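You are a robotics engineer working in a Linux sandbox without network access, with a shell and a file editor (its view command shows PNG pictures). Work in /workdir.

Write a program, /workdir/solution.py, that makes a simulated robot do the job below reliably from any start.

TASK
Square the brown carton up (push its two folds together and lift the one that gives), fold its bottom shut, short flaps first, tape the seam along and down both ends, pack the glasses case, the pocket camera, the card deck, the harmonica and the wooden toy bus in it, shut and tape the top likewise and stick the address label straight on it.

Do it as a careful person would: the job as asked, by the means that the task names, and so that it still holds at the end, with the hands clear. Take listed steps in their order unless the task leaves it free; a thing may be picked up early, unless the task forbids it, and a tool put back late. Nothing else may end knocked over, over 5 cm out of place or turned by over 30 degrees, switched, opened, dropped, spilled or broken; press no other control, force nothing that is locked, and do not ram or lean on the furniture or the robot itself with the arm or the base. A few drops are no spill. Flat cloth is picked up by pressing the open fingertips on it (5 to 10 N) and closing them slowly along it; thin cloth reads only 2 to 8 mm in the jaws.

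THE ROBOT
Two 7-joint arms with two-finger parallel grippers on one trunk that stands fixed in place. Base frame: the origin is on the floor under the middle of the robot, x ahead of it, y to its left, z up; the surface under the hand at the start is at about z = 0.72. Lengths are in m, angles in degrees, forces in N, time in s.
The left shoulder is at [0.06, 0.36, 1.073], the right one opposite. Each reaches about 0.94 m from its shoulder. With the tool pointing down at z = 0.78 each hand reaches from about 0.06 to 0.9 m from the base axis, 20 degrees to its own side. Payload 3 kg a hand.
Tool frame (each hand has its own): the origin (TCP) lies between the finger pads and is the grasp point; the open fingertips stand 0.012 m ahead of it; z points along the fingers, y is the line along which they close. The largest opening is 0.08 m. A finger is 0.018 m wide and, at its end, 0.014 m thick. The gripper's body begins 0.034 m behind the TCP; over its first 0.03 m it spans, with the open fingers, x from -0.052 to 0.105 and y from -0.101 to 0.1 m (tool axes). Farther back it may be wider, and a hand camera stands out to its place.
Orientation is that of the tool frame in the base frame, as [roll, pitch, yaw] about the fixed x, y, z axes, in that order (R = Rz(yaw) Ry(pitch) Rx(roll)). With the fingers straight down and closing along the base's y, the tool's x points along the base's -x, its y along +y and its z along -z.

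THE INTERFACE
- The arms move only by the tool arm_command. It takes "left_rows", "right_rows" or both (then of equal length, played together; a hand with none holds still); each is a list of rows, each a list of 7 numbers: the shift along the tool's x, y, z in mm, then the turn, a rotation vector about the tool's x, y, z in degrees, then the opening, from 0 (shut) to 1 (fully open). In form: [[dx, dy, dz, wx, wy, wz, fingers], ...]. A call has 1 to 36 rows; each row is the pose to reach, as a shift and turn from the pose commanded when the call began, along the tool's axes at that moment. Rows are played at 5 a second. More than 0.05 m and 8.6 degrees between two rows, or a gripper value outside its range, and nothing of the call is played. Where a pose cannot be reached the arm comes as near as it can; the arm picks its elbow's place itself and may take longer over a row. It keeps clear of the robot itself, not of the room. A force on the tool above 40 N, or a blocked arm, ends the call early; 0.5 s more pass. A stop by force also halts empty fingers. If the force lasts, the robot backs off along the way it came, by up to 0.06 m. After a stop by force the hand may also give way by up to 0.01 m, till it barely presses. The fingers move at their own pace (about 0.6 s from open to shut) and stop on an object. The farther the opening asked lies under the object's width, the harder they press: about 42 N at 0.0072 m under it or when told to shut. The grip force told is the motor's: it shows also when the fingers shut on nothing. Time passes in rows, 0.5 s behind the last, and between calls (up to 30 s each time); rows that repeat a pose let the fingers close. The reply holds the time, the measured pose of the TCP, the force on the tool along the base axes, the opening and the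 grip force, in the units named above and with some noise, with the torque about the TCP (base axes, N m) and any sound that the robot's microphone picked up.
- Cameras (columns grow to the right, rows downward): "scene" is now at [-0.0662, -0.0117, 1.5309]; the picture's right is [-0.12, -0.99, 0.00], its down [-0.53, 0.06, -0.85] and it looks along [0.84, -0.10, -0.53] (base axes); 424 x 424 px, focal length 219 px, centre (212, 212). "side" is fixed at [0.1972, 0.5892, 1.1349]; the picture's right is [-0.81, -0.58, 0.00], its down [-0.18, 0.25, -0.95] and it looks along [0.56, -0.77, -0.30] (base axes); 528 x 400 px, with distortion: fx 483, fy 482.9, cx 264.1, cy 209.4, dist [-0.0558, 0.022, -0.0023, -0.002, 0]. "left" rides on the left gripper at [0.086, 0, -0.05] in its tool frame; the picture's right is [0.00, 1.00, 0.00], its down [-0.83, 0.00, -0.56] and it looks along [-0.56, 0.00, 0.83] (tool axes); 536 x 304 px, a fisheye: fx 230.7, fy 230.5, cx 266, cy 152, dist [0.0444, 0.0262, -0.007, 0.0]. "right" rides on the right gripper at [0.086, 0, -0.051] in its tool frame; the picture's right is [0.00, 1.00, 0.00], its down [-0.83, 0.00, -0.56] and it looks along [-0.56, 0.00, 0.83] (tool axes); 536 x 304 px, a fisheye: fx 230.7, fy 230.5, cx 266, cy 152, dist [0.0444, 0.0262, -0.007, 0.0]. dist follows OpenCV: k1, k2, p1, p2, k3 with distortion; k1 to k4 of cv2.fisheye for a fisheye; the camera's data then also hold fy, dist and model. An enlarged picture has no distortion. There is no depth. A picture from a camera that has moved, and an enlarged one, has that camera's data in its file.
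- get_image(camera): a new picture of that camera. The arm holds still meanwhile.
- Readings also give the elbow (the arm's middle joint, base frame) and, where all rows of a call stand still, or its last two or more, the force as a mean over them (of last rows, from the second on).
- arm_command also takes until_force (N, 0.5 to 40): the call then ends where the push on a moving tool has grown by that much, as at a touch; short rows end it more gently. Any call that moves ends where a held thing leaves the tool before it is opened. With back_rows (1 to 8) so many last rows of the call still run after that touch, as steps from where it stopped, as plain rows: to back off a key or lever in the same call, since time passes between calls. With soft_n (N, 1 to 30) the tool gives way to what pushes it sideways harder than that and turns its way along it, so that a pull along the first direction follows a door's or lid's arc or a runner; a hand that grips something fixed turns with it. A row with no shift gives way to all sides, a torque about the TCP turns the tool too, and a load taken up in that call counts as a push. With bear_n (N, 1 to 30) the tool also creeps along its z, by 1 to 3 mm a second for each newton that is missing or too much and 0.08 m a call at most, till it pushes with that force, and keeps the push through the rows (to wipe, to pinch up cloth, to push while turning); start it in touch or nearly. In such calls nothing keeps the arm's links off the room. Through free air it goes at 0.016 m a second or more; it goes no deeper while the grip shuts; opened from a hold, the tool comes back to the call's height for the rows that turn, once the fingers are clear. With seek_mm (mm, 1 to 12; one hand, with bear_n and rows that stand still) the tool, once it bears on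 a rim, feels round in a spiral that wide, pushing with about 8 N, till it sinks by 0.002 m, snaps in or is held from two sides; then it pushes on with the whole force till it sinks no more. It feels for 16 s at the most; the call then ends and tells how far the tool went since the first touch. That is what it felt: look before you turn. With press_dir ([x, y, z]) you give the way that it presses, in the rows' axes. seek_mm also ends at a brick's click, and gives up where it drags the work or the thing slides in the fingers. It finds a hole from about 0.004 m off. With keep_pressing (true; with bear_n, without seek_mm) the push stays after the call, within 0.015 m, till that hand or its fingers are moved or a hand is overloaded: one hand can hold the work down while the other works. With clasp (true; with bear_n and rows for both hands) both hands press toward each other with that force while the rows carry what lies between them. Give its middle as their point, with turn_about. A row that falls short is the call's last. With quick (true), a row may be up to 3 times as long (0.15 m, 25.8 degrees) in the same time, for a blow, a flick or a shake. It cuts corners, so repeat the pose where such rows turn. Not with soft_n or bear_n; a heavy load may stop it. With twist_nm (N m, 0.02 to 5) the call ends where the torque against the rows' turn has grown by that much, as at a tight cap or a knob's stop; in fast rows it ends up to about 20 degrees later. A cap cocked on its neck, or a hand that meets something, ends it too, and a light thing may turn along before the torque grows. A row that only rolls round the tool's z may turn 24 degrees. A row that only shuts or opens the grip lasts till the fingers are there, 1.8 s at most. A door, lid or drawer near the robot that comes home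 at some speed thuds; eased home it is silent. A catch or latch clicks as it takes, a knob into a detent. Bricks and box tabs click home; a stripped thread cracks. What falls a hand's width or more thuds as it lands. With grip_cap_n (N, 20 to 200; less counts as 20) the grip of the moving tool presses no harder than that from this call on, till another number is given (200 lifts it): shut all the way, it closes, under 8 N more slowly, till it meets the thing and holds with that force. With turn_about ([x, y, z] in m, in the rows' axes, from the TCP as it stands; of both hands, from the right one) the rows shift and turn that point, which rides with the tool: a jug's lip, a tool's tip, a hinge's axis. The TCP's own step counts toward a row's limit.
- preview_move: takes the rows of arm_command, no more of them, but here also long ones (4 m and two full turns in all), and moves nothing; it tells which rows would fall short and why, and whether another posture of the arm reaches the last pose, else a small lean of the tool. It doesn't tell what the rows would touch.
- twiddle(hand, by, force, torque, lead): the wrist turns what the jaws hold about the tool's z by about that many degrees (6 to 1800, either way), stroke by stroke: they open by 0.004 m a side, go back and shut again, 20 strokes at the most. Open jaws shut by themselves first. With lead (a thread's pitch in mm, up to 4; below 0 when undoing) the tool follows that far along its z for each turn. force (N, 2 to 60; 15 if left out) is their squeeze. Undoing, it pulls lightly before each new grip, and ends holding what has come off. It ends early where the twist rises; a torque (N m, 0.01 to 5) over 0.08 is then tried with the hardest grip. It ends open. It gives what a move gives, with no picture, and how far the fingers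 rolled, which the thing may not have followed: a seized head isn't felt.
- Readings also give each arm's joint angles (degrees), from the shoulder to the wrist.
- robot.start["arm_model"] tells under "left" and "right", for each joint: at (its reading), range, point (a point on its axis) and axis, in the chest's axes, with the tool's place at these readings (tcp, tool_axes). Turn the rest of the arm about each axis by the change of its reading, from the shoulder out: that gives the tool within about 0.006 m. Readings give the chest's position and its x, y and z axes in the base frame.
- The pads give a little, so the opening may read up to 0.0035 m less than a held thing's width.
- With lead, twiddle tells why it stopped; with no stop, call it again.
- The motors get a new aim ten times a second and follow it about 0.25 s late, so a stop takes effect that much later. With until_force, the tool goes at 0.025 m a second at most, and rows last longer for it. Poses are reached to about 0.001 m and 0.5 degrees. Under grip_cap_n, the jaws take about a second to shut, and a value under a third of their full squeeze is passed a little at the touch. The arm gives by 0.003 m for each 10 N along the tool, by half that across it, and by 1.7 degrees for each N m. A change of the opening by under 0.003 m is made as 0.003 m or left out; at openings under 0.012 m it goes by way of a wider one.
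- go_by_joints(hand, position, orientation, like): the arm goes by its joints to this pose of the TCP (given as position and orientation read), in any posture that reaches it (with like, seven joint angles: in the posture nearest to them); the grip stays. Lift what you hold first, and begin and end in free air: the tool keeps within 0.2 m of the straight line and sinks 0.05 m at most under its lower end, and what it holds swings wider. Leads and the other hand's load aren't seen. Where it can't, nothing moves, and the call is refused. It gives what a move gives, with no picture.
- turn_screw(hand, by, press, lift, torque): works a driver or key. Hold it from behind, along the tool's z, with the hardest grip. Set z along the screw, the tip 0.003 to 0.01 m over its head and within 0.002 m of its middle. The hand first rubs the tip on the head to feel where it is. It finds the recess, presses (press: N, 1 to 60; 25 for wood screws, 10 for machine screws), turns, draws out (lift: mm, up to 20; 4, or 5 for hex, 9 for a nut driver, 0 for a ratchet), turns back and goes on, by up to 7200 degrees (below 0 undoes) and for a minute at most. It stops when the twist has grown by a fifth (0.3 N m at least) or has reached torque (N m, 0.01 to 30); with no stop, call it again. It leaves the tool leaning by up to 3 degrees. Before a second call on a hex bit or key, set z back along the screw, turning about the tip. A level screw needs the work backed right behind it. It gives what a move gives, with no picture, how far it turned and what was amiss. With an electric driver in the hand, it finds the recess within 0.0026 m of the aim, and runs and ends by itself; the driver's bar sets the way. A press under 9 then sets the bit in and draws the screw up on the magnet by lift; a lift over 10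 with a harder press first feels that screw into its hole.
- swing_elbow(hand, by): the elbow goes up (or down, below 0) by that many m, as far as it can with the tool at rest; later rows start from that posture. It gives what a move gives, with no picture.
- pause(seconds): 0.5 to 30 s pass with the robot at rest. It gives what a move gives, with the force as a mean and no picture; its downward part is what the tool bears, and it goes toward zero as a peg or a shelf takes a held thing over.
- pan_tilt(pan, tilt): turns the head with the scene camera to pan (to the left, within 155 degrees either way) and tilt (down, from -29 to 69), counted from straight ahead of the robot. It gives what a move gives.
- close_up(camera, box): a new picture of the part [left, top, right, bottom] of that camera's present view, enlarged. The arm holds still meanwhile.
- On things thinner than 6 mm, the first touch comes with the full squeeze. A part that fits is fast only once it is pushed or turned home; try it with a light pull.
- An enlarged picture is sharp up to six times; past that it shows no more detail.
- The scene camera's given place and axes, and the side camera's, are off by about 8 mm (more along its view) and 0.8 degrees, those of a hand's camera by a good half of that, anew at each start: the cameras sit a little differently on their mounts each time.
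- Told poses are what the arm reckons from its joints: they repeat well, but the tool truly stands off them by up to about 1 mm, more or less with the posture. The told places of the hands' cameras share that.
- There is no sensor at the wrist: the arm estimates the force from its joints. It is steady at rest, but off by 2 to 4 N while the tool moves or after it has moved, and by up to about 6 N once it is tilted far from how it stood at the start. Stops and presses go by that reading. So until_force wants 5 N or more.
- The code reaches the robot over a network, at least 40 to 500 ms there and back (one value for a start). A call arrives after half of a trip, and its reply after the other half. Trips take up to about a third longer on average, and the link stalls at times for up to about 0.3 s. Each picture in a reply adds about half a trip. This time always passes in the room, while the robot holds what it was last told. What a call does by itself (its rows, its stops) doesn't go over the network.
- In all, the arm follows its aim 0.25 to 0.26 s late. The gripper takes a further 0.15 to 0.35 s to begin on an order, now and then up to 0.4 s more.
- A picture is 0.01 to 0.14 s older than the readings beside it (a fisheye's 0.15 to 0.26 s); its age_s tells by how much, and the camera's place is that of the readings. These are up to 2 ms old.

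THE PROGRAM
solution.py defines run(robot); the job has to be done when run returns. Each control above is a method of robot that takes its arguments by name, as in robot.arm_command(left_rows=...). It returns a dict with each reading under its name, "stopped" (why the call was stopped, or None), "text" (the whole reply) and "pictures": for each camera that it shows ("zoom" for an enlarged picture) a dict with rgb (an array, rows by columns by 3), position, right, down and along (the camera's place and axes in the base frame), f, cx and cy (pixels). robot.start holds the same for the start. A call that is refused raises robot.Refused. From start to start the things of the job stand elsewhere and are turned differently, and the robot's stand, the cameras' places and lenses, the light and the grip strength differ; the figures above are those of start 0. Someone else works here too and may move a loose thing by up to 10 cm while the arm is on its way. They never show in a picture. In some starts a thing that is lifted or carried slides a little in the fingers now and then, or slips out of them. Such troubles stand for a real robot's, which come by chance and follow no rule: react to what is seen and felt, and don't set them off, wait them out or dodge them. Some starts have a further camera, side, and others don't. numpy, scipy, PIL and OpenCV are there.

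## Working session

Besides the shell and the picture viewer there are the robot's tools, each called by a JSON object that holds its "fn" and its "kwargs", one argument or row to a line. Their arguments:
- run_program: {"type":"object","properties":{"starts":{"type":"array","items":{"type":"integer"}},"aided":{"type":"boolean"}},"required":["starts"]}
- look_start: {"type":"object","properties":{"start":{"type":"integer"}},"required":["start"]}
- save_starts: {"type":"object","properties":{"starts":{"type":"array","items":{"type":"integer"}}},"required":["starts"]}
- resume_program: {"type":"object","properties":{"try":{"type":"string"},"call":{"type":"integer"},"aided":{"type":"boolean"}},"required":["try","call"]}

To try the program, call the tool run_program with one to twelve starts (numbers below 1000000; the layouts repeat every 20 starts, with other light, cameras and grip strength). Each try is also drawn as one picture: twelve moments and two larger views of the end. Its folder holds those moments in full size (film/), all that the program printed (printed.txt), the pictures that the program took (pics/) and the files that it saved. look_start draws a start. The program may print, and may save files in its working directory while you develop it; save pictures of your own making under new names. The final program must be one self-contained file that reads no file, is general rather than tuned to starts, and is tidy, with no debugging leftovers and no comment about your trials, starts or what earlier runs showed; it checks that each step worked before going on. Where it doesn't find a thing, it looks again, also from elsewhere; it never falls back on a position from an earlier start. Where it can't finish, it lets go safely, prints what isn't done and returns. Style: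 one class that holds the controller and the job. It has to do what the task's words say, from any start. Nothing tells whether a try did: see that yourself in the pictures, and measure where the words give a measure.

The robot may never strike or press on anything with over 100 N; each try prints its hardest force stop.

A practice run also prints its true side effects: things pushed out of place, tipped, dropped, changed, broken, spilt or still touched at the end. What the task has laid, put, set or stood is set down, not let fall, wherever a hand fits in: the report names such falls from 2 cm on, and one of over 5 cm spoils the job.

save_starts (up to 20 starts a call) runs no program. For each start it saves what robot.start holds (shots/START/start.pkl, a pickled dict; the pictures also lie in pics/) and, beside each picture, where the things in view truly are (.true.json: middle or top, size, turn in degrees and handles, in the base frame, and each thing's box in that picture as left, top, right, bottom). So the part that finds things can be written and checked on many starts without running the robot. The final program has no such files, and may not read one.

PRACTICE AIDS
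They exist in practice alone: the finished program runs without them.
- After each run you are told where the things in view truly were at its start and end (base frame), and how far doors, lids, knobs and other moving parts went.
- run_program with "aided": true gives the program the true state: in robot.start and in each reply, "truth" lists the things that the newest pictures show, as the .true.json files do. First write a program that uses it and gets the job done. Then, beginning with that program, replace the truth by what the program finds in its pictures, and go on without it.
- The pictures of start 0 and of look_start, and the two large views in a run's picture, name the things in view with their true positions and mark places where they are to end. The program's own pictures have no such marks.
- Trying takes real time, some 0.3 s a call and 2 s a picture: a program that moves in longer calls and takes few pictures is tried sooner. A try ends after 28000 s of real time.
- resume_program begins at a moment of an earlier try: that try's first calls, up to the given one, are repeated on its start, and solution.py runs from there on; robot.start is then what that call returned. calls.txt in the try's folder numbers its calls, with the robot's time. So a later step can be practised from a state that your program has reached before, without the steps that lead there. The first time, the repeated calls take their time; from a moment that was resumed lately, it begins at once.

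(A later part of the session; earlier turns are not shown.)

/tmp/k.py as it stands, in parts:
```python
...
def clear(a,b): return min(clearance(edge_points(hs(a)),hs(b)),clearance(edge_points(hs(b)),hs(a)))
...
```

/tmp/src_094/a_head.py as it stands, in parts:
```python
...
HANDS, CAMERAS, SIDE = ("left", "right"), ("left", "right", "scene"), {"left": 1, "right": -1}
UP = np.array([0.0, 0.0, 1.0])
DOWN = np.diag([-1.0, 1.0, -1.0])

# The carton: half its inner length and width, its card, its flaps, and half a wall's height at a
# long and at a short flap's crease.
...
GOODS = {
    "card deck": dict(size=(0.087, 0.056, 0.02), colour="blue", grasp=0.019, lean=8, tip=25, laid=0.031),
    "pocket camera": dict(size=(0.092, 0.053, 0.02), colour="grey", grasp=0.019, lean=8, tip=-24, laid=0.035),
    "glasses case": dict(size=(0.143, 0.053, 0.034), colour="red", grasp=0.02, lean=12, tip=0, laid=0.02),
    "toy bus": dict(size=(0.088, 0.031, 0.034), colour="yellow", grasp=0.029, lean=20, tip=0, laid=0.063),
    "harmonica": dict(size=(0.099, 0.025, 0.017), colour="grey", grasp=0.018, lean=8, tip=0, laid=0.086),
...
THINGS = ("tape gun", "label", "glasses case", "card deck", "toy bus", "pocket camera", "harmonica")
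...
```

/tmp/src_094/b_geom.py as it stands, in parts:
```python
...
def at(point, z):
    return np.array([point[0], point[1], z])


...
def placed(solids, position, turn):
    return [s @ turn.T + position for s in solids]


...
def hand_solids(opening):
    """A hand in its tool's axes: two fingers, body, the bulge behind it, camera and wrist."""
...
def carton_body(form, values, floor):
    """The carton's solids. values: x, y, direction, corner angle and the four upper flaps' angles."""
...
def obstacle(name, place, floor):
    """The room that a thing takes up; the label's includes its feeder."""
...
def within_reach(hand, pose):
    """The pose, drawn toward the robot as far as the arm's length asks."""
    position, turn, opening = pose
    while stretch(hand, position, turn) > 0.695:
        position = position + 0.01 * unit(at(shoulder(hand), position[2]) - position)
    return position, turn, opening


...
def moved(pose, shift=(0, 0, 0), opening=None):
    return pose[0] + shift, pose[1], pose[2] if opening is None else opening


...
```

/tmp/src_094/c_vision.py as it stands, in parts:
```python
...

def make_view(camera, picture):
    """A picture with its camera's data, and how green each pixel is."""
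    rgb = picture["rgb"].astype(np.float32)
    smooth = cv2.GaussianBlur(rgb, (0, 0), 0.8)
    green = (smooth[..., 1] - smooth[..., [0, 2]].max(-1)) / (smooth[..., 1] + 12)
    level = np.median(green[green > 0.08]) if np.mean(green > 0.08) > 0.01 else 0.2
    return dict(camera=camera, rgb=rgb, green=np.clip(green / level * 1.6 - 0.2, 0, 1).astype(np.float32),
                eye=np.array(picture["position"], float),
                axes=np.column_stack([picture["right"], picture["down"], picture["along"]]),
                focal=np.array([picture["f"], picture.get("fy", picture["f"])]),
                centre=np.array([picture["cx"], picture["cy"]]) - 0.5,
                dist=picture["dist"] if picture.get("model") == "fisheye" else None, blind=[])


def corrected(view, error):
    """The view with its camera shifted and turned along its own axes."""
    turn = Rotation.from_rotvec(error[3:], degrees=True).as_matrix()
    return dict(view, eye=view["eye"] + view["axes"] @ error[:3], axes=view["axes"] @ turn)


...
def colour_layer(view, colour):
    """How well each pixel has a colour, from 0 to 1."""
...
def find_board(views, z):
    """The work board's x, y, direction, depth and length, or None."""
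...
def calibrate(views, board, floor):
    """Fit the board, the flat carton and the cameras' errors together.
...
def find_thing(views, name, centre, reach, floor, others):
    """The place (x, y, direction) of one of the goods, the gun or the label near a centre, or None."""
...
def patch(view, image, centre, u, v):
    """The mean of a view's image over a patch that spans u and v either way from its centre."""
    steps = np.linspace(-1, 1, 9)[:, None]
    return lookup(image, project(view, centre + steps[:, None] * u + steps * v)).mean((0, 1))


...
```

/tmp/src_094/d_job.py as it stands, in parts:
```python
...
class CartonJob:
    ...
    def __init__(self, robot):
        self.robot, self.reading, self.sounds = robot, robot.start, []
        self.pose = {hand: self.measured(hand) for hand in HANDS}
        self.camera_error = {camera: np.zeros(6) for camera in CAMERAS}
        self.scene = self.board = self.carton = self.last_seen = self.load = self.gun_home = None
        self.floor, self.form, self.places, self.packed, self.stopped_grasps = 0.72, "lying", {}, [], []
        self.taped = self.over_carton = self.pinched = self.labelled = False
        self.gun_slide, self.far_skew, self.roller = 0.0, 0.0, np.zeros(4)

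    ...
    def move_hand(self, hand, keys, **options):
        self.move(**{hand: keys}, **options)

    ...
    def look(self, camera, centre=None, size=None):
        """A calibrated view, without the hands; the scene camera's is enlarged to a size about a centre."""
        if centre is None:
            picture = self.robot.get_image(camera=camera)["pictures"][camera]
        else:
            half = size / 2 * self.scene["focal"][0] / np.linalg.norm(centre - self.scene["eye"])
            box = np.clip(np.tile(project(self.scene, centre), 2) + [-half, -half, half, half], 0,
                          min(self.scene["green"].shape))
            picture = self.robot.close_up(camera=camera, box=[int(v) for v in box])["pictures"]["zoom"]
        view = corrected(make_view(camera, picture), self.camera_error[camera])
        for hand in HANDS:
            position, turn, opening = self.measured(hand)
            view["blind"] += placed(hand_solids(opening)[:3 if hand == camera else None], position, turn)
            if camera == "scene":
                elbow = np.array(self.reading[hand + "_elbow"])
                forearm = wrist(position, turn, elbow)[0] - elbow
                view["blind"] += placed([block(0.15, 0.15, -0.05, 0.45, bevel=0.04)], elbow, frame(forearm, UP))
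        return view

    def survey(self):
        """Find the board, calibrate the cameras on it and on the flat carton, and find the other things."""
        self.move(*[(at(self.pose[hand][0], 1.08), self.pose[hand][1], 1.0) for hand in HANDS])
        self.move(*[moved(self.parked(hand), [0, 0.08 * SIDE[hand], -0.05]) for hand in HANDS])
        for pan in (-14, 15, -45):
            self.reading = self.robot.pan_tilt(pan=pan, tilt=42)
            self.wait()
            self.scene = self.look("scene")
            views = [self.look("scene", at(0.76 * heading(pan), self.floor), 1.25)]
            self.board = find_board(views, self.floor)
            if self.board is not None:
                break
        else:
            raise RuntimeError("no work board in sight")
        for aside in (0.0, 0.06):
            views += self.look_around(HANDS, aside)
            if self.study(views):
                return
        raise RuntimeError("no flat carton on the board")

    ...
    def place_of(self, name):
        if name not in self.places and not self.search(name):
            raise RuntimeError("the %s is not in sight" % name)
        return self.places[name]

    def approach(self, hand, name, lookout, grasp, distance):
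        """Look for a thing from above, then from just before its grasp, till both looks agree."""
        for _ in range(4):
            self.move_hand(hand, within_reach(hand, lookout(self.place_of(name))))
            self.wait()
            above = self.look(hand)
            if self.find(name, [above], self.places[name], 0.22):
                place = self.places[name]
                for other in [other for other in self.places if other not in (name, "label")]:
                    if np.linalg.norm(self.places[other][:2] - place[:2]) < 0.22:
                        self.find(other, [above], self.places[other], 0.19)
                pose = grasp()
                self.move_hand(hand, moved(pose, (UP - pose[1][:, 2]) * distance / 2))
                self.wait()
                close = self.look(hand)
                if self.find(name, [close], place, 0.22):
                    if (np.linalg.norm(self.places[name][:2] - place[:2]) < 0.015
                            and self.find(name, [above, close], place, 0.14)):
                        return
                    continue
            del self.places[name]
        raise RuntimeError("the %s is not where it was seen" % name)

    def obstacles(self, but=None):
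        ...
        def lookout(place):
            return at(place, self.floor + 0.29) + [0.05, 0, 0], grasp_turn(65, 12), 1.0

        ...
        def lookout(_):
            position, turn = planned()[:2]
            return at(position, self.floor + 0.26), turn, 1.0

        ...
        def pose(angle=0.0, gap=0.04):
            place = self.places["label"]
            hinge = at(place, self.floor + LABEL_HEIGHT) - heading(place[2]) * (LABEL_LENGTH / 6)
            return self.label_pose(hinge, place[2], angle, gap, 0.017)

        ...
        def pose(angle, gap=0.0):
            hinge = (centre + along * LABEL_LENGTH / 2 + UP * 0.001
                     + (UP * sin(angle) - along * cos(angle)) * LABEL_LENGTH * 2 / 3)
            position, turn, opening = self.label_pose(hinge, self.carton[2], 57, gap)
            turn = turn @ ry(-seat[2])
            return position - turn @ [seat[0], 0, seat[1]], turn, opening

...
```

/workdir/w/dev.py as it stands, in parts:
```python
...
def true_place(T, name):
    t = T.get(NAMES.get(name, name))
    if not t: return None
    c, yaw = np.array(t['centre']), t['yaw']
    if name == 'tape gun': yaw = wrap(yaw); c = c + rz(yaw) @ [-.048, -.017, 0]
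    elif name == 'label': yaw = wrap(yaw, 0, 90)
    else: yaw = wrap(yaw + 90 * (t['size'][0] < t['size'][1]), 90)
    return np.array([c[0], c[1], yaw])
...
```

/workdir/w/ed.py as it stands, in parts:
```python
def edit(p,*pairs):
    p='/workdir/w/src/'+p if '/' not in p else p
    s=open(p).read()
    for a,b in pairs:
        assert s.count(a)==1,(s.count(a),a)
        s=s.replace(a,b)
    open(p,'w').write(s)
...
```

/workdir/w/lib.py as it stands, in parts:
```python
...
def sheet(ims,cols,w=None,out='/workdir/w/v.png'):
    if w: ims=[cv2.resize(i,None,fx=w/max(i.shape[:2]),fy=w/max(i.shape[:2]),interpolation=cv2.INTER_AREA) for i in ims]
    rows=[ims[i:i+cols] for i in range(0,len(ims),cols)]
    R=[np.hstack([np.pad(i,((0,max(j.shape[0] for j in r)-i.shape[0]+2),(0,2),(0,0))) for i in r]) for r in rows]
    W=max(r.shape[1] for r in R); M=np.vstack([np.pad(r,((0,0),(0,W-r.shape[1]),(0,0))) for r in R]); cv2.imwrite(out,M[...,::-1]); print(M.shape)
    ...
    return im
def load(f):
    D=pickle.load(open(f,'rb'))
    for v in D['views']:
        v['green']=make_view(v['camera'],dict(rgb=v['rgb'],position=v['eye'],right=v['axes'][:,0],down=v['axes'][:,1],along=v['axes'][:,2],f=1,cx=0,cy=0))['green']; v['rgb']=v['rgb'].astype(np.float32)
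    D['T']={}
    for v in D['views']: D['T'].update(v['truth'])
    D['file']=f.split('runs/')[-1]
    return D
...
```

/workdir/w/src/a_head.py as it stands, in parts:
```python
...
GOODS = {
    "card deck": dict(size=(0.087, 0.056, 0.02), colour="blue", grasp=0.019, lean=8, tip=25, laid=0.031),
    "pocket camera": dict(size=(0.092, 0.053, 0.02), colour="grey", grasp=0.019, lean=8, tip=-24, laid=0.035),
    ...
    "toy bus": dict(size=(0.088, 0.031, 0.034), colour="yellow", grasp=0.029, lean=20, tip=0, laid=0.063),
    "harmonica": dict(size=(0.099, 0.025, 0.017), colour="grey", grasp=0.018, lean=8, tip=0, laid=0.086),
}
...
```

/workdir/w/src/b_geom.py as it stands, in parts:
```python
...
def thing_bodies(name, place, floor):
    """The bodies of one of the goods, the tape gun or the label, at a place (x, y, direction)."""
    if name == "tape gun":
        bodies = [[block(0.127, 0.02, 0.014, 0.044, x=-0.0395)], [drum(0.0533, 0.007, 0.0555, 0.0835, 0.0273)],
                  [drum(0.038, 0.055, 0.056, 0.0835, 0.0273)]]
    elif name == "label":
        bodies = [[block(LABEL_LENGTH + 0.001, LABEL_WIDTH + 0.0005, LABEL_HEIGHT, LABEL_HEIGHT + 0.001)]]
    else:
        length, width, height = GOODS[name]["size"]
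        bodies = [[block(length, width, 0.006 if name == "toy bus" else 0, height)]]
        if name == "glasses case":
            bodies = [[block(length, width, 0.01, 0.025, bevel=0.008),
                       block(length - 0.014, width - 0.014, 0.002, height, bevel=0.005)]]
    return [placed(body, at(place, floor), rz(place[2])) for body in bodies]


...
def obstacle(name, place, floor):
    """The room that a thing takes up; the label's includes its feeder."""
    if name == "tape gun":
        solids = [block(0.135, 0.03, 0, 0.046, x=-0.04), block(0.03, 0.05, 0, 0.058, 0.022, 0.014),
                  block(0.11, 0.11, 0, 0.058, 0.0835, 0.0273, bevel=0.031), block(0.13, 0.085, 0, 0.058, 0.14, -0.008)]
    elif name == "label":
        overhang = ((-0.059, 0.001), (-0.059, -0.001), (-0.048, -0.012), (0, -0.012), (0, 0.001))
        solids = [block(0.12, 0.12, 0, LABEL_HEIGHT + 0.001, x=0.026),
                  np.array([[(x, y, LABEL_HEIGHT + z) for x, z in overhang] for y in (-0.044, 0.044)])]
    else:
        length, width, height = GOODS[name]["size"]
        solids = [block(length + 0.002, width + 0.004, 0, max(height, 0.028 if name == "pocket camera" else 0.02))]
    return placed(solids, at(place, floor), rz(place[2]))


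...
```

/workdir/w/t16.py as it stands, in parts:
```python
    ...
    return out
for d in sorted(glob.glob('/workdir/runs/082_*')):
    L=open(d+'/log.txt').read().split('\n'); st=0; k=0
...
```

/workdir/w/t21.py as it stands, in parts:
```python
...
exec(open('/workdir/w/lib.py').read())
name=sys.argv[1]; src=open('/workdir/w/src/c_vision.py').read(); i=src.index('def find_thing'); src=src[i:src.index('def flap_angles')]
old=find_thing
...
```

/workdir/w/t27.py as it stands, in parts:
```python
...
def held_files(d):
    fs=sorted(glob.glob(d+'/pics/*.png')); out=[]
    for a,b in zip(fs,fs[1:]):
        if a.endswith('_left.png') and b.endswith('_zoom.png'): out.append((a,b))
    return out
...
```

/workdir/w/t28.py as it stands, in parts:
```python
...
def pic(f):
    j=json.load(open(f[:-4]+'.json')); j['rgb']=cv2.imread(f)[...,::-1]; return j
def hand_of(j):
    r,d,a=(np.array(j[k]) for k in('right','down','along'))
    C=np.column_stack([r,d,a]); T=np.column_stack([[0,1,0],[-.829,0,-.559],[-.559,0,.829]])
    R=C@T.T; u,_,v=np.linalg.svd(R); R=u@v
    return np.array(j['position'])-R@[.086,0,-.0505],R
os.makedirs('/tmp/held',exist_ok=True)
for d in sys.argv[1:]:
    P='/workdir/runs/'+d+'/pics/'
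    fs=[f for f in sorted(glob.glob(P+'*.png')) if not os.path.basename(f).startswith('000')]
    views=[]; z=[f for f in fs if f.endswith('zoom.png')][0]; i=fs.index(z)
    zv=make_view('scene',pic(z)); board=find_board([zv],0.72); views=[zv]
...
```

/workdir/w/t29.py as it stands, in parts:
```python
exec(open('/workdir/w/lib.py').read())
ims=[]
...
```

View /workdir/w/v.png

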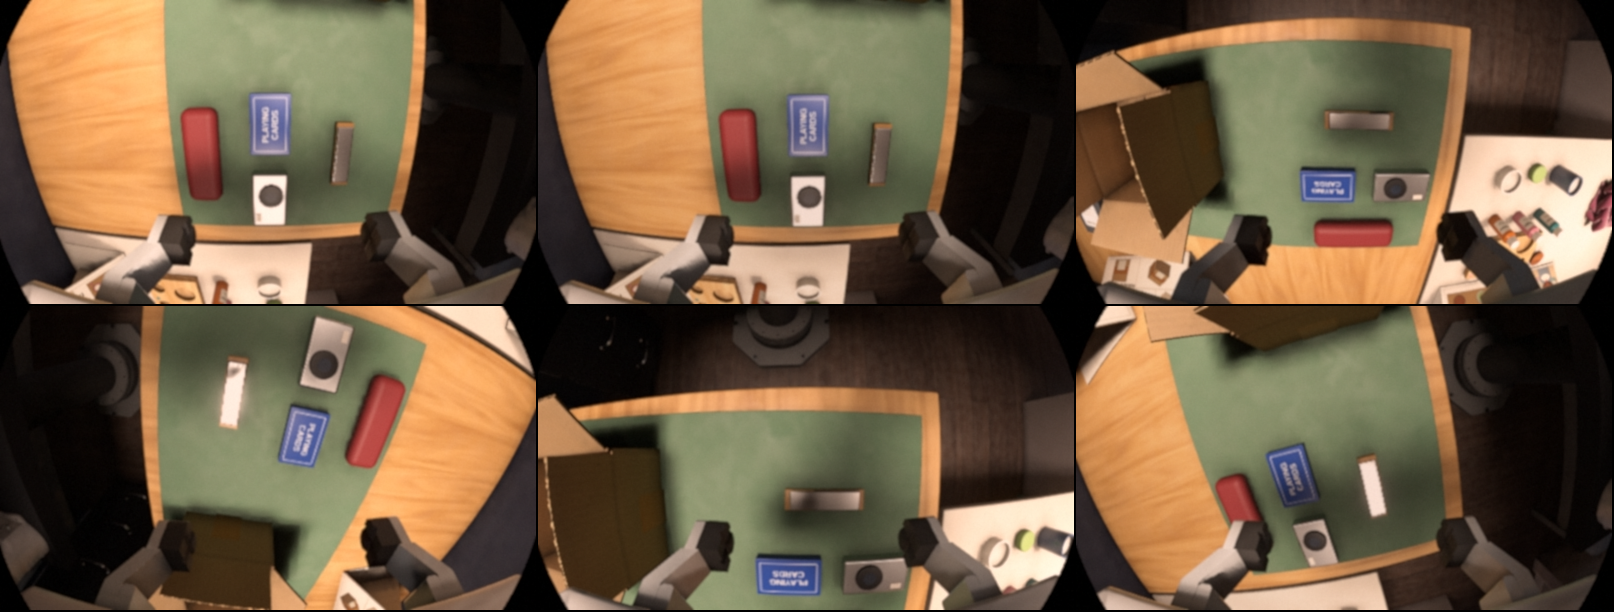

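```bash
cd /workdir; cat > w/t30.py <<'EOF'
# calibrated views from a final-build run
exec(open('/workdir/w/t28.py').read().split("os.makedirs")[0])
def calib(d):
    P='/workdir/runs/'+d+'/pics/'
    fs=sorted(glob.glob(P+'*.png'),key=lambda f:int(os.path.basename(f).split('_')[0])); fs=[f for f in fs if not os.path.basename(f).startswith('000')]
    z=[f for f in fs if f.endswith('zoom.png')][0]; i=fs.index(z)
    zv=make_view('scene',pic(z)); board=find_board([zv],0.72); views=[zv]
    for k in range(4):
        js=[pic(fs[i+1+2*k]),pic(fs[i+2+2*k])]; hs=[hand_of(j) for j in js]
        for cam,j in zip(HANDS,js):
            v=make_view(cam,j)
            for h,(p,R) in zip(HANDS,hs): v['blind']+=placed(hand_solids(1.0)[:3 if h==cam else None],p,R)
            views.append(v)
    board,floor,carton,errors,share=calibrate(views,board,0.72)
    return fs,board,floor,errors,[corrected(v,errors[v['camera']]) for v in views[1:]]
def view_of(f,errors):
    cam=f[:-4].split('_')[-1]; j=pic(f); v=corrected(make_view(cam,j),errors[cam]); v['blind']+=placed(hand_solids(1.0)[:3],*hand_of(j)); return v
LOG=[]
_bp,_ft=best_place,fit
def best_place(*a,**k): r=_bp(*a,**k); LOG.append(('place',r[0].round(3),round(r[1],2))); return r
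def fit(*a,**k): r=_ft(*a,**k); LOG.append(('fit',r[0][:3].round(3),round(r[1],2))); return r
EOF
cat > /tmp/a.py <<'EOF'
exec(open('/workdir/w/t30.py').read())
fs,board,floor,errors,S=calib('094_start116')
T={'glasses case':(0.88,0.121,89),'pocket camera':(0.782,0.198,89),'card deck':(0.779,0.077,89),'harmonica':(0.67,0.126,89)}
v=view_of('/workdir/runs/094_start116/pics/239_left.png',errors)
for n,p in T.items():
    others=[s for m,q in T.items() if m!=n for s in obstacle(m,np.array(q,float),floor)]
    del LOG[:]; r=find_thing([v],n,np.array(p,float),0.22,floor,others); print(n,r,LOG)
    top=at(np.array(p,float),floor+.02); print('   rgb',patch(v,v['rgb'],top,np.array([.015,0,0]),np.array([0,.03,0])).round(), 'colour',patch(v,colour_layer(v,GOODS[n]['colour']),top,np.array([.015,0,0]),np.array([0,.03,0])).round(2))
print('board',patch(v,v['rgb'],np.array([.72,0,floor]),np.array([.015,0,0]),np.array([0,.03,0])).round())
g=lambda a: np.repeat((a*255).astype(np.uint8)[...,None],3,2)
sheet([v['rgb'].astype(np.uint8),g(v['green']),g(colour_layer(v,'blue'))],3)
EOF
OMP_NUM_THREADS=1 python /tmp/a.py
```

```text
glasses case [ 0.8815  0.12   88.0554] [('place', array([ 0.879,  0.117, 90.   ]), 0.96), ('fit', array([ 0.882,  0.12 , 88.055]), 0.99), ('fit', array([ 0.881,  0.12 , 87.682]), 0.97)]
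   rgb [155.  65.  60.] colour 1.0
pocket camera None [('place', array([ 0.781,  0.2  , 90.   ]), 0.43), ('fit', array([ 0.783,  0.197, 90.111]), 0.94), ('fit', array([ 0.782,  0.197, 89.098]), 0.95)]
   rgb [177. 162. 150.] colour 0.83
card deck None [('place', array([ 0.781,  0.082, 90.   ]), 0.45), ('fit', array([ 0.78 ,  0.078, 89.772]), 0.72), ('fit', array([ 0.78 ,  0.078, 89.052]), 0.75)]
   rgb [142. 137. 171.] colour 0.45
harmonica None [('place', array([0.801, 0.137, 0.   ]), 0.32), ('fit', array([ 0.801,  0.14 , -0.751]), 0.34)]
   rgb [113.  99.  83.] colour 0.46
board [156. 162. 122.]
(306, 1614, 3)
```

View /workdir/w/v.png

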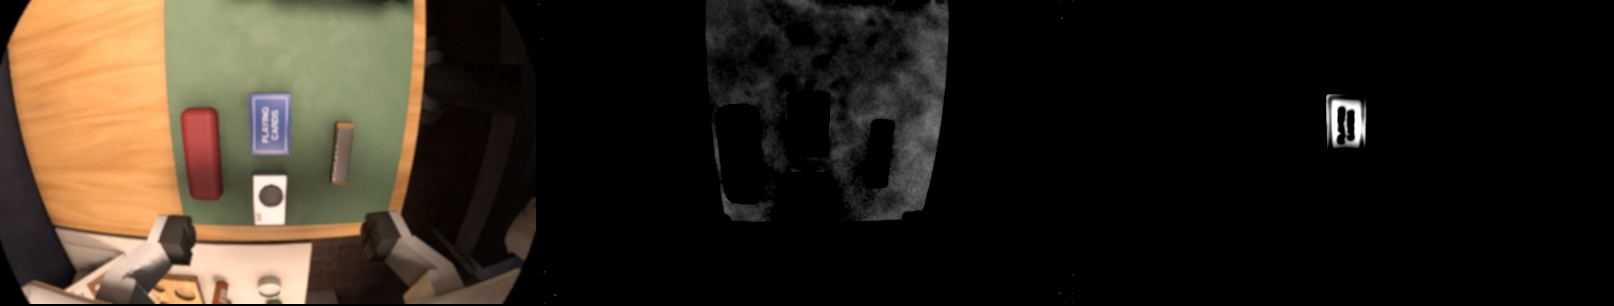

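```bash
cd /workdir; cat > /tmp/b.py <<'EOF'
exec(open('/workdir/w/t28.py').read().split("os.makedirs")[0])
def board_colour(rgb):
    p=cv2.GaussianBlur(rgb.astype(np.float32),(0,0),2).reshape(-1,3); p=p[p.max(1)<250]
    g=(p[:,1]-p[:,[0,2]].max(1))/(p[:,1]+12)-(p[:,1]<40)
    lo,hi=np.percentile(g,[92,98]); return np.median(p[(g>=lo)&(g<=hi)],0)
A=[]
for d in sorted(glob.glob('runs/082_*')+glob.glob('runs/086_*')+glob.glob('runs/091_*')+glob.glob('runs/094_*')):
    fs=sorted(glob.glob(d+'/pics/*.png'),key=lambda f:int(os.path.basename(f).split('_')[0])); fs=[f for f in fs if not os.path.basename(f).startswith('000')]
    i=fs.index([f for f in fs if f.endswith('zoom.png')][0]); row=[]
    for f in fs[i:i+3]+fs[i+3:i+5]:
        c=board_colour(cv2.imread(f)[...,::-1]); row.append((c[0]/c[1],c[2]/c[1],c[1]))
    A.append(row); print(d[5:].ljust(13),' | '.join('%.2f %.2f %3.0f'%r for r in row))
A=np.array(A); print(np.median(A,0),A.min(0),A.max(0),sep='\n')
EOF
OMP_NUM_THREADS=1 python /tmp/b.py
```

```text
082_start10   0.80 0.81 119 | 0.82 0.82 126 | 0.85 0.81 147 | 0.82 0.82 134 | 0.85 0.81 115
082_start12   0.83 0.79 108 | 0.80 0.81 145 | 0.87 0.78 160 | 0.80 0.80 123 | 0.87 0.78 143
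082_start13   0.79 0.83 128 | 0.81 0.83 145 | 0.82 0.84 123 | 0.81 0.82 112 | 0.82 0.83 135
082_start15   0.87 0.79 132 | 0.84 0.80 126 | 0.80 0.82 100 | 0.83 0.80 120 | 0.79 0.82  98
082_start16   0.83 0.80 101 | 0.78 0.82 139 | 0.80 0.81 107 | 0.78 0.82 145 | 0.80 0.82 106
082_start18   0.77 0.80 113 | 0.77 0.81 135 | 0.84 0.79 159 | 0.77 0.81 132 | 0.84 0.79 145
082_start20   0.85 0.76 137 | 0.80 0.77 106 | 0.80 0.80 155 | 0.81 0.77 101 | 0.80 0.79 129
082_start21   0.83 0.77 134 | 0.81 0.80 142 | 0.80 0.82 135 | 0.81 0.80 146 | 0.79 0.82 114
082_start4    0.81 0.80 126 | 0.84 0.79 136 | 0.84 0.79 125 | 0.85 0.78 133 | 0.84 0.79 111
082_start6    0.83 0.80 116 | 0.82 0.79 107 | 0.86 0.79 120 | 0.82 0.78 140 | 0.85 0.79 112
082_start8    0.83 0.76 120 | 0.81 0.77 138 | 0.83 0.78 136 | 0.81 0.78 167 | 0.83 0.78 109
082_start9    0.83 0.77 149 | 0.83 0.79 140 | 0.87 0.76 143 | 0.83 0.78 127 | 0.87 0.76 135
086_start40   0.83 0.79 110 | 0.82 0.82 127 | 0.83 0.82 138 | 0.82 0.82 116 | 0.83 0.82 113
086_start41   0.85 0.79 114 | 0.85 0.80 129 | 0.82 0.81 130 | 0.85 0.80 131 | 0.82 0.81 103
086_start42   0.84 0.81 110 | 0.80 0.77 131 | 0.83 0.82 134 | 0.80 0.77 141 | 0.82 0.82 106
086_start43   0.87 0.79 111 | 0.83 0.79 111 | 0.82 0.78 102 | 0.84 0.79 119 | 0.82 0.78  89
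086_start44   0.80 0.81 117 | 0.80 0.81 132 | 0.80 0.82  97 | 0.80 0.80 132 | 0.80 0.81  90
086_start45   0.85 0.76 133 | 0.85 0.77 112 | 0.81 0.80 145 | 0.85 0.77 108 | 0.81 0.80 126
086_start47   0.85 0.77 136 | 0.83 0.78 136 | 0.85 0.76 137 | 0.82 0.77 113 | 0.85 0.77 129
086_start51   0.84 0.80 136 | 0.89 0.80 128 | 0.87 0.81 142 | 0.89 0.80 139 | 0.87 0.80 121
086_start54   0.77 0.80 112 | 0.78 0.81 141 | 0.78 0.79 126 | 0.78 0.81 126 | 0.79 0.79 101
086_start57   0.80 0.80 114 | 0.85 0.78 124 | 0.80 0.80 156 | 0.85 0.78 123 | 0.80 0.80 153
086_start58   0.77 0.85 121 | 0.81 0.81 138 | 0.81 0.83 123 | 0.81 0.81 123 | 0.81 0.83 111
086_start59   0.83 0.79 117 | 0.81 0.80 120 | 0.83 0.78 125 | 0.81 0.80 129 | 0.83 0.78 126
091_start100  0.86 0.76 106 | 0.79 0.78 122 | 0.83 0.77 136 | 0.79 0.78 121 | 0.83 0.77 126
091_start101  0.85 0.80 131 | 0.83 0.81 138 | 0.82 0.81 151 | 0.83 0.81 135 | 0.82 0.80 116
091_start102  0.77 0.82 137 | 0.81 0.80 123 | 0.82 0.82 138 | 0.82 0.81 132 | 0.81 0.82 119
091_start103  0.79 0.81 118 | 0.82 0.79 113 | 0.81 0.82 113 | 0.83 0.79 121 | 0.81 0.82 118
091_start104  0.83 0.78 131 | 0.86 0.75 105 | 0.88 0.77 143 | 0.86 0.75 121 | 0.88 0.76 111
091_start105  0.84 0.79 113 | 0.81 0.78 102 | 0.82 0.79 138 | 0.81 0.78 127 | 0.82 0.79 135
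091_start106  0.83 0.80 119 | 0.77 0.82 113 | 0.84 0.81 160 | 0.77 0.82 107 | 0.83 0.80 123
091_start107  0.85 0.80 119 | 0.86 0.79 142 | 0.82 0.80 128 | 0.86 0.79 119 | 0.83 0.81 108
091_start108  0.80 0.78 114 | 0.83 0.78 122 | 0.81 0.80 145 | 0.83 0.78 137 | 0.80 0.80 105
091_start109  0.88 0.77 131 | 0.86 0.77 134 | 0.85 0.78 148 | 0.86 0.77 133 | 0.85 0.78 132
091_start110  0.82 0.79 116 | 0.81 0.79 122 | 0.82 0.80 143 | 0.82 0.79 126 | 0.82 0.80 118
091_start111  0.83 0.78 153 | 0.80 0.79 135 | 0.78 0.81 146 | 0.81 0.80 148 | 0.77 0.81 130
094_start112  0.85 0.79 129 | 0.89 0.75 124 | 0.89 0.77 143 | 0.89 0.75 124 | 0.88 0.77 137
094_start113  0.82 0.79 117 | 0.83 0.79 101 | 0.85 0.78 121 | 0.83 0.79 124 | 0.85 0.78 117
094_start114  0.79 0.84 121 | 0.81 0.84 122 | 0.86 0.85 131 | 0.82 0.83 121 | 0.86 0.84 116
094_start115  0.82 0.81 123 | 0.83 0.80 130 | 0.83 0.81 110 | 0.83 0.80 123 | 0.83 0.81  94
094_start116  0.82 0.80 146 | 0.94 0.74 126 | 0.86 0.78 154 | 0.95 0.74 125 | 0.84 0.77 110
094_start117  0.81 0.81 115 | 0.82 0.80 141 | 0.84 0.78 154 | 0.82 0.80 135 | 0.84 0.79 124
094_start118  0.80 0.81 121 | 0.80 0.80 116 | 0.82 0.79 122 | 0.80 0.80 108 | 0.82 0.79 116
094_start119  0.83 0.81 122 | 0.83 0.81 140 | 0.86 0.79 144 | 0.84 0.81 132 | 0.86 0.78 133
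094_start123  0.88 0.79 138 | 0.79 0.85 151 | 0.83 0.81 140 | 0.80 0.85 146 | 0.83 0.81 135
094_start125  0.88 0.79  90 | 0.84 0.78 118 | 0.79 0.81 104 | 0.84 0.78 138 | 0.79 0.81 102
094_start127  0.91 0.78 124 | 0.79 0.84 111 | 0.83 0.83 128 | 0.79 0.84 127 | 0.83 0.83 127
094_start131  0.86 0.77 116 | 0.83 0.76 128 | 0.84 0.77 122 | 0.84 0.77 143 | 0.84 0.77 104
[[  0.8298   0.7933 119.7449]
 [  0.8197   0.7946 127.3906]
 [  0.8276   0.8008 136.9023]
 [  0.8203   0.796  126.7858]
 [  0.8264   0.798  116.5035]]
[[  0.7656   0.7558  89.5261]
 [  0.7725   0.7373 101.3477]
 [  0.781    0.7574  97.0486]
 [  0.7679   0.7377 100.6817]
 [  0.7692   0.7583  89.4179]]
[[  0.9058   0.8486 153.0616]
 [  0.9416   0.8527 150.5427]
 [  0.8905   0.8459 159.9096]
 [  0.9484   0.8538 167.1147]
 [  0.8843   0.8442 152.9844]]
```

```bash
cd /workdir; cat > /tmp/e.py <<'EOF'
import sys; sys.path.insert(0,'/workdir/w')
from ed import *
edit('a_head.py',
('''DOWN = np.diag([-1.0, 1.0, -1.0])
''','''DOWN = np.diag([-1.0, 1.0, -1.0])
BOARD_COLOUR = np.array([0.82, 1.0, 0.8])
'''))
edit('c_vision.py',
('''def make_view(camera, picture):
    """A picture with its camera's data, and how green each pixel is."""
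    rgb = picture["rgb"].astype(np.float32)
''','''def colour_gain(picture):
    """The gains that take out a camera's colour cast, judged by the board: the greenest part of the picture."""
    rgb = cv2.GaussianBlur(picture["rgb"].astype(np.float32), (0, 0), 2).reshape(-1, 3) + 0.01
    green = (rgb[:, 1] - rgb[:, [0, 2]].max(1)) / (rgb[:, 1] + 12) - (rgb[:, 1] < 40) - (rgb.max(1) > 250)
    low, high = np.percentile(green, [92, 98])
    colour = np.median(rgb[(green >= low) & (green <= high)], 0)
    gain = BOARD_COLOUR * colour[1] / colour
    return gain if gain.prod() > 0.8 and np.abs(gain - 1).max() < 0.3 else np.ones(3)


def make_view(camera, picture, gain):
    """A picture, balanced but for its burnt-out parts, with its camera's data and how green each pixel is."""
    rgb = picture["rgb"].astype(np.float32)
    rgb *= 1 + (gain - 1) * np.minimum((255 - rgb.min(-1, keepdims=True)) / 40, 1)
'''))
edit('d_job.py',
('''        self.camera_error = {camera: np.zeros(6) for camera in CAMERAS}
''','''        self.camera_error, self.gains = {camera: np.zeros(6) for camera in CAMERAS}, {}
'''),
('''        view = corrected(make_view(camera, picture), self.camera_error[camera])
''','''        if camera not in self.gains:
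            self.gains[camera] = colour_gain(picture)
        view = corrected(make_view(camera, picture, self.gains[camera]), self.camera_error[camera])
'''),
('''            self.scene = self.look("scene")
''','''            self.scene, self.gains = self.look("scene"), {}
'''),
('''        """Look for a thing from above, then from just before its grasp, till both looks agree."""
        for _ in range(4):
            self.move_hand(hand, within_reach(hand, lookout(self.place_of(name))))
''','''        """Look for a thing from above, then from just before its grasp, till both looks agree.

        After a look that didn't show the thing, both are taken from a little farther off.
        """
        farther = np.zeros(3)
        for _ in range(4):
            self.move_hand(hand, within_reach(hand, moved(lookout(self.place_of(name)), farther)))
'''),
('''moved(pose, (UP - pose[1][:, 2]) * distance / 2))''','''moved(pose, (UP - pose[1][:, 2]) * (distance / 2 + farther[2])))'''),
('''            del self.places[name]
        raise RuntimeError("the %s is not where it was seen" % name)''','''            del self.places[name]
            farther += [-0.015, 0.02 * SIDE[hand], 0.012]
        raise RuntimeError("the %s is not where it was seen" % name)'''))
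EOF
python /tmp/e.py; ls runs/086_start51/ | tr '\n' ' '; grep -n "def keep" -A12 w/dev.py; grep -n "def find\|def take_stock\|def judge" -A8 w/dev.py; grep -n "STATE\|state_" w/dev.py w/mk.py; sed -n '/def take_gun/,/def gun_pose/p' w/src/d_job.py
```

```text
calls.txt film film.png log.txt pics printed.txt solution.py state_00.pkl state_01.pkl state_02.pkl state_03.pkl state_04.pkl state_05.pkl state_06.pkl state_07.pkl state_08.pkl state_09.pkl state_10.pkl state_11.pkl state_12.pkl state_13.pkl state_14.pkl state_15.pkl state_16.pkl state_17.pkl state_18.pkl state_19.pkl state_20.pkl v001_survey.pkl v002_carton.pkl v003_carton.pkl v004_carton.pkl v005_carton.pkl v006_carton.pkl v007_carton.pkl v008_find.pkl v009_find.pkl v010_find.pkl v011_find.pkl v012_carton.pkl v013_tape.pkl v014_carton.pkl v015_carton.pkl v016_carton.pkl v017_find.pkl v018_find.pkl v019_find.pkl v020_find.pkl v021_find.pkl v022_find.pkl v023_find.pkl v024_find.pkl v025_find.pkl v026_find.pkl v027_inside.pkl v028_carton.pkl v029_find.pkl v030_find.pkl v031_find.pkl v032_find.pkl v033_find.pkl v034_find.pkl v035_find.pkl v036_find.pkl v037_find.pkl v038_inside.pkl v039_carton.pkl v040_find.pkl v041_find.pkl v042_find.pkl v043_find.pkl v044_find.pkl v045_find.pkl v046_find.pkl v047_find.pkl v048_inside.pkl v049_carton.pkl v050_find.pkl v051_find.pkl v052_find.pkl v053_find.pkl v054_inside.pkl v055_carton.pkl v056_find.pkl v057_find.pkl v058_find.pkl v059_inside.pkl v060_carton.pkl v061_carton.pkl v062_carton.pkl v063_carton.pkl v064_find.pkl v065_find.pkl v066_find.pkl v067_carton.pkl v068_tape.pkl v069_find.pkl v070_find.pkl v071_find.pkl v072_find.pkl v073_carton.pkl 77:    def keep(s, tag, views, **k):
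78-        s.serial += 1
79-        pickle.dump(dict(tag=tag, stage=s.stage, floor=s.floor, form=s.form, carton=s.carton, places=s.places, board=s.board, packed=s.packed,
80-                         views=[dict(v, rgb=v['rgb'].astype(np.uint8), green=None) for v in views], **k), open('v%03d_%s.pkl' % (s.serial, tag), 'wb'))
81-        T = {}
82-        for v in views: T.update(v['truth'])
83-        return T
84-    def study(s, views):
85-        s.keep('survey', views); t = time.process_time(); ok = super().study(views); log('   floor %.4f board' % s.floor, s.board, 'carton', s.carton[:3] if ok else None, '%.1fs' % (time.process_time() - t)); return ok
86-    def take_stock(s, views):
87-        if s.stage: s.keep('stock', views)
88-        return super().take_stock(views)
89-    def touch_floor(s):
86:    def take_stock(s, views):
87-        if s.stage: s.keep('stock', views)
88-        return super().take_stock(views)
89-    def touch_floor(s):
90-        a = s.floor; super().touch_floor(); log('   floor %.4f -> %.4f' % (a, s.floor))
91:    def find(s, name, views, centre, reach):
92-        T = {}
93-        for v in views: T.update(v.get('truth') or {})
94-        if len(views) < 3: s.keep('find', views, name=name, centre=centre, reach=reach)
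95-        t = true_place(T, name); ok = super().find(name, views, centre, reach); p = s.places.get(name)
96-        log('   found' if ok else '   NOT FOUND', name, p, 'ERR', None if t is None or p is None else np.round([*(p - t)[:2] * 1e3, wrap((p - t)[2])], 1), 'truth %s' % T[NAMES.get(name, name)] if not ok and t is not None else ''); return ok
97:    def judge_carton(s, views):
98-        T = s.keep('carton', views); form, v = true_carton(T, s.carton, s.floor) if T else (None, None); del SHARES[:]
99-        t = time.process_time(); ok = super().judge_carton(views)
100-        if form: v = true_carton(T, s.carton, s.floor)[1]
101-        log('   seen carton' if ok else '   NO CARTON', s.form, np.round(s.carton, 3), 'shares', np.round(SHARES, 2), 'ERR', form, None if v is None else np.round((s.carton - v) * [1e3, 1e3, 1, 1, 1, 1, 1, 1], 1), '%.1fs' % (time.process_time() - t)); return ok
102-    def report(s, T, *names):
103-        for n in names:
104-            t = T.get(NAMES.get(n, n))
105-            if t: log('   truth', n, t['centre'], 'yaw', t['yaw'], 'tilt', t['tilt'], t.get('foot_top_z'))
w/dev.py:61:        if STATE: super().__init__(spy); s.__dict__.update(pickle.loads(base64.b64decode(STATE))); s.last_seen = s.last_seen or (s.form, s.carton.copy())
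w/dev.py:71:                pickle.dump((s.robot.calls, d), open('state_%02d.pkl' % k, 'wb'))
w/mk.py:9:        first=int(a.r[1]); calls,d=pickle.load(open(f'/workdir/runs/{a.r[0]}/state_{first:02d}.pkl','rb')); state=base64.b64encode(pickle.dumps(d)).decode(); print('resume',a.r[0],'call',calls)
w/mk.py:10:    src+=f'\nTRUE={a.t.split(",")!r}; FIRST={first}; LAST={a.l}; CALLS={calls}\nSTATE={state!r}\n'+open('/workdir/w/dev.py').read()+(open(a.x).read() if a.x else '')
    def take_gun(self):
        """Take the tape gun by its handle; it belongs where it was first taken."""
        def grip():
            place = self.places["tape gun"]
            position = at(place, self.floor + GUN_GRIP_HEIGHT) + heading(place[2]) * GUN_GRIP
            return position, grasp_turn(place[2], -20), 0.7

        def lookout(place):
            return at(place, self.floor + 0.29) + [0.05, 0, 0], grasp_turn(65, 12), 1.0

        self.approach("right", "tape gun", lookout, grip, 0.12)
        self.gun_home = self.gun_home or (self.places["tape gun"], grip())
        self.take("right", "tape gun", grip(), 0.021, 200)
        self.load = *self.load[:2], *self.gun_home

    def gun_pose(self, along, height, tilt, strain=0.0, aside=0.0):
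```

```bash
cd /workdir; python - <<'EOF'
s=open('w/lib.py').read()
s=s.replace("def load(f):","def load(f,gains=None,cast=None):")
s=s.replace("""        v['green']=make_view(v['camera'],dict(rgb=v['rgb'],position=v['eye'],right=v['axes'][:,0],down=v['axes'][:,1],along=v['axes'][:,2],f=1,cx=0,cy=0))['green']; v['rgb']=v['rgb'].astype(np.float32)""",
"""        if cast is not None: v['rgb']=np.clip(v['rgb']*np.array(cast),0,255).astype(np.uint8)
        if gains is not None and v['camera'] not in gains: gains[v['camera']]=colour_gain(v)
        m=make_view(v['camera'],dict(rgb=v['rgb'],position=v['eye'],right=v['axes'][:,0],down=v['axes'][:,1],along=v['axes'][:,2],f=1,cx=0,cy=0),gains[v['camera']] if gains is not None else np.ones(3)); v['green'],v['rgb']=m['green'],m['rgb']""")
open('w/lib.py','w').write(s)
s=open('w/t30.py').read()
s=s.replace("def calib(d):","GAIN={}\n_mv=make_view\ndef make_view(cam,j):\n    if cam not in GAIN: GAIN[cam]=colour_gain(j)\n    return _mv(cam,j,GAIN[cam])\ndef calib(d):\n    GAIN.clear()")
open('w/t30.py','w').write(s)
EOF
OMP_NUM_THREADS=1 python /tmp/a.py
cat > w/t31.py <<'EOF'
# regression of find_thing: plain / balanced / balanced with extra casts
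exec(open('/workdir/w/lib.py').read())
L=[]
_bp,_ft=best_place,fit
def best_place(*a,**k): r=_bp(*a,**k); L.append(r[1]); return r
def fit(*a,**k): r=_ft(*a,**k); L.append(r[1]); return r
modes={'plain':(False,None),'bal':(True,None),'warm':(True,(1.14,1,.9)),'cold':(True,(.88,1,1.16))}
R={m:{} for m in modes}
for d in sys.argv[1:]:
    for m,(bal,cast) in modes.items():
        gains={} if bal else None; load('/workdir/runs/%s/v001_survey.pkl'%d,gains,cast)
        for f in sorted(glob.glob('/workdir/runs/%s/v*_find.pkl'%d)):
            D=load(f,gains,cast); n=D['name']; t=true_place(D['T'],n)
            if t is None or len(D['views'])>1 or np.linalg.norm(t[:2]-D['centre'][:2])>.12: continue
            others=[s for k,q in D['places'].items() if k!=n for s in obstacle(k,q,D['floor'])]+carton_body(D['form'],D['carton'],D['floor'])
            del L[:]; p=find_thing(D['views'],n,D['centre'],D['reach'],D['floor'],others)
            R[m].setdefault(n,[]).append((L[0]*max(L[1:]),np.nan if p is None else np.linalg.norm(p[:2]-t[:2])*1e3))
for n in THINGS:
    print(n.ljust(14),' | '.join('%s n%d miss%d min %.2f med %.2f err %.1f/%.1f'%(m,len(a),np.isnan(a[:,1]).sum(),a[:,0].min(),np.median(a[:,0]),np.nanmedian(a[:,1]),np.nanmax(a[:,1])) for m in modes for a in [np.array(R[m].get(n,[(0,0)]))]))
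EOF
export OMP_NUM_THREADS=1; (time python w/t31.py 086_start51 082_start12 086_start58 > /tmp/r1.txt 2>&1 &  python w/t31.py 082_start9 086_start54 086_start45 > /tmp/r2.txt 2>&1; wait) 2>/dev/null; cat /tmp/r1.txt /tmp/r2.txt
```

```text
glasses case [ 0.8804  0.1204 87.548 ] [('place', array([ 0.879,  0.117, 90.   ]), 1.63), ('fit', array([ 0.88 ,  0.12 , 87.548]), 0.92), ('fit', array([ 0.88 ,  0.12 , 87.547]), 0.92)]
   rgb [136.  66.  65.] colour 1.0
pocket camera [ 0.7821  0.1973 87.0209] [('place', array([ 0.784,  0.197, 84.   ]), 1.3), ('fit', array([ 0.782,  0.197, 87.021]), 0.91), ('fit', array([ 0.783,  0.197, 88.605]), 0.88)]
   rgb [160. 163. 161.] colour 1.0
card deck [ 0.78    0.0762 88.464 ] [('place', array([ 0.781,  0.076, 90.   ]), 1.54), ('fit', array([ 0.78 ,  0.076, 88.464]), 0.84), ('fit', array([ 0.78 ,  0.076, 88.43 ]), 0.81)]
   rgb [123. 137. 185.] colour 0.8
harmonica [ 0.6706  0.1248 88.1814] [('place', array([ 0.672,  0.128, 90.   ]), 1.59), ('fit', array([ 0.671,  0.125, 88.181]), 0.93), ('fit', array([ 0.671,  0.125, 88.156]), 0.93)]
   rgb [98. 97. 88.] colour 0.8
board [136. 162. 132.]
(306, 1614, 3)
tape gun       plain n12 miss3 min 0.48 med 0.90 err 1.4/3.8 | bal n12 miss2 min 0.59 med 0.94 err 1.4/3.9 | warm n12 miss2 min 0.59 med 0.95 err 1.4/3.9 | cold n12 miss1 min 0.59 med 1.00 err 1.6/16.0
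label          plain n6 miss0 min 1.04 med 1.29 err 1.5/2.1 | bal n6 miss0 min 1.22 med 1.31 err 1.5/2.1 | warm n6 miss0 min 1.13 med 1.25 err 1.5/2.1 | cold n6 miss0 min 0.77 med 1.25 err 1.5/2.1
glasses case   plain n18 miss0 min 1.39 med 1.63 err 0.8/2.2 | bal n18 miss0 min 1.39 med 1.66 err 0.9/2.2 | warm n18 miss0 min 1.39 med 1.65 err 0.9/2.2 | cold n18 miss0 min 1.39 med 1.66 err 0.8/2.2
card deck      plain n10 miss0 min 0.92 med 1.43 err 1.1/2.1 | bal n10 miss0 min 0.93 med 1.39 err 1.1/2.1 | warm n10 miss0 min 0.91 med 1.41 err 1.1/2.1 | cold n10 miss0 min 0.88 med 1.40 err 1.1/2.1
toy bus        plain n9 miss0 min 1.21 med 1.40 err 1.4/2.8 | bal n9 miss0 min 1.17 med 1.42 err 1.4/2.8 | warm n9 miss2 min 0.07 med 1.37 err 1.6/2.5 | cold n9 miss0 min 1.17 med 1.42 err 1.4/2.8
pocket camera  plain n15 miss0 min 0.91 med 1.39 err 1.8/5.2 | bal n15 miss0 min 0.98 med 1.43 err 1.7/3.1 | warm n15 miss0 min 0.87 med 1.30 err 1.6/2.9 | cold n15 miss3 min 0.25 med 1.27 err 2.0/5.4
harmonica      plain n23 miss0 min 0.99 med 1.53 err 1.3/3.1 | bal n23 miss0 min 1.00 med 1.59 err 1.3/3.1 | warm n23 miss0 min 0.78 med 1.57 err 1.4/3.1 | cold n23 miss0 min 0.67 med 1.56 err 1.3/3.1
tape gun       plain n11 miss1 min 0.52 med 1.13 err 1.1/5.5 | bal n11 miss0 min 0.62 med 1.01 err 1.0/5.5 | warm n11 miss0 min 0.62 med 1.01 err 1.1/5.5 | cold n11 miss0 min 0.62 med 1.08 err 1.2/5.5
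label          plain n6 miss0 min 0.81 med 1.24 err 1.1/2.1 | bal n6 miss0 min 1.18 med 1.25 err 1.1/2.1 | warm n6 miss0 min 1.08 med 1.22 err 1.1/2.1 | cold n6 miss0 min 0.93 med 1.20 err 1.2/2.1
glasses case   plain n18 miss0 min 1.42 med 1.65 err 1.1/2.8 | bal n18 miss0 min 1.43 med 1.66 err 1.1/2.8 | warm n18 miss0 min 1.43 med 1.66 err 1.1/2.8 | cold n18 miss0 min 1.42 med 1.67 err 1.1/2.8
card deck      plain n12 miss0 min 0.89 med 1.36 err 1.1/1.8 | bal n12 miss0 min 0.89 med 1.44 err 1.2/1.8 | warm n12 miss0 min 0.90 med 1.44 err 1.1/1.8 | cold n12 miss0 min 0.91 med 1.44 err 1.1/1.8
toy bus        plain n9 miss0 min 1.24 med 1.37 err 1.2/3.6 | bal n9 miss0 min 0.91 med 1.40 err 1.2/3.6 | warm n9 miss2 min 0.10 med 1.25 err 1.1/21.3 | cold n9 miss0 min 0.95 med 1.43 err 1.2/3.5
pocket camera  plain n16 miss0 min 1.04 med 1.38 err 2.4/3.9 | bal n16 miss0 min 1.07 med 1.45 err 1.6/3.3 | warm n16 miss0 min 1.07 med 1.44 err 1.7/3.3 | cold n16 miss0 min 0.71 med 1.42 err 2.0/3.0
harmonica      plain n24 miss0 min 1.00 med 1.55 err 1.2/2.8 | bal n24 miss0 min 0.92 med 1.58 err 1.2/2.8 | warm n24 miss0 min 0.96 med 1.55 err 1.2/2.8 | cold n24 miss0 min 0.75 med 1.59 err 1.2/2.8
```

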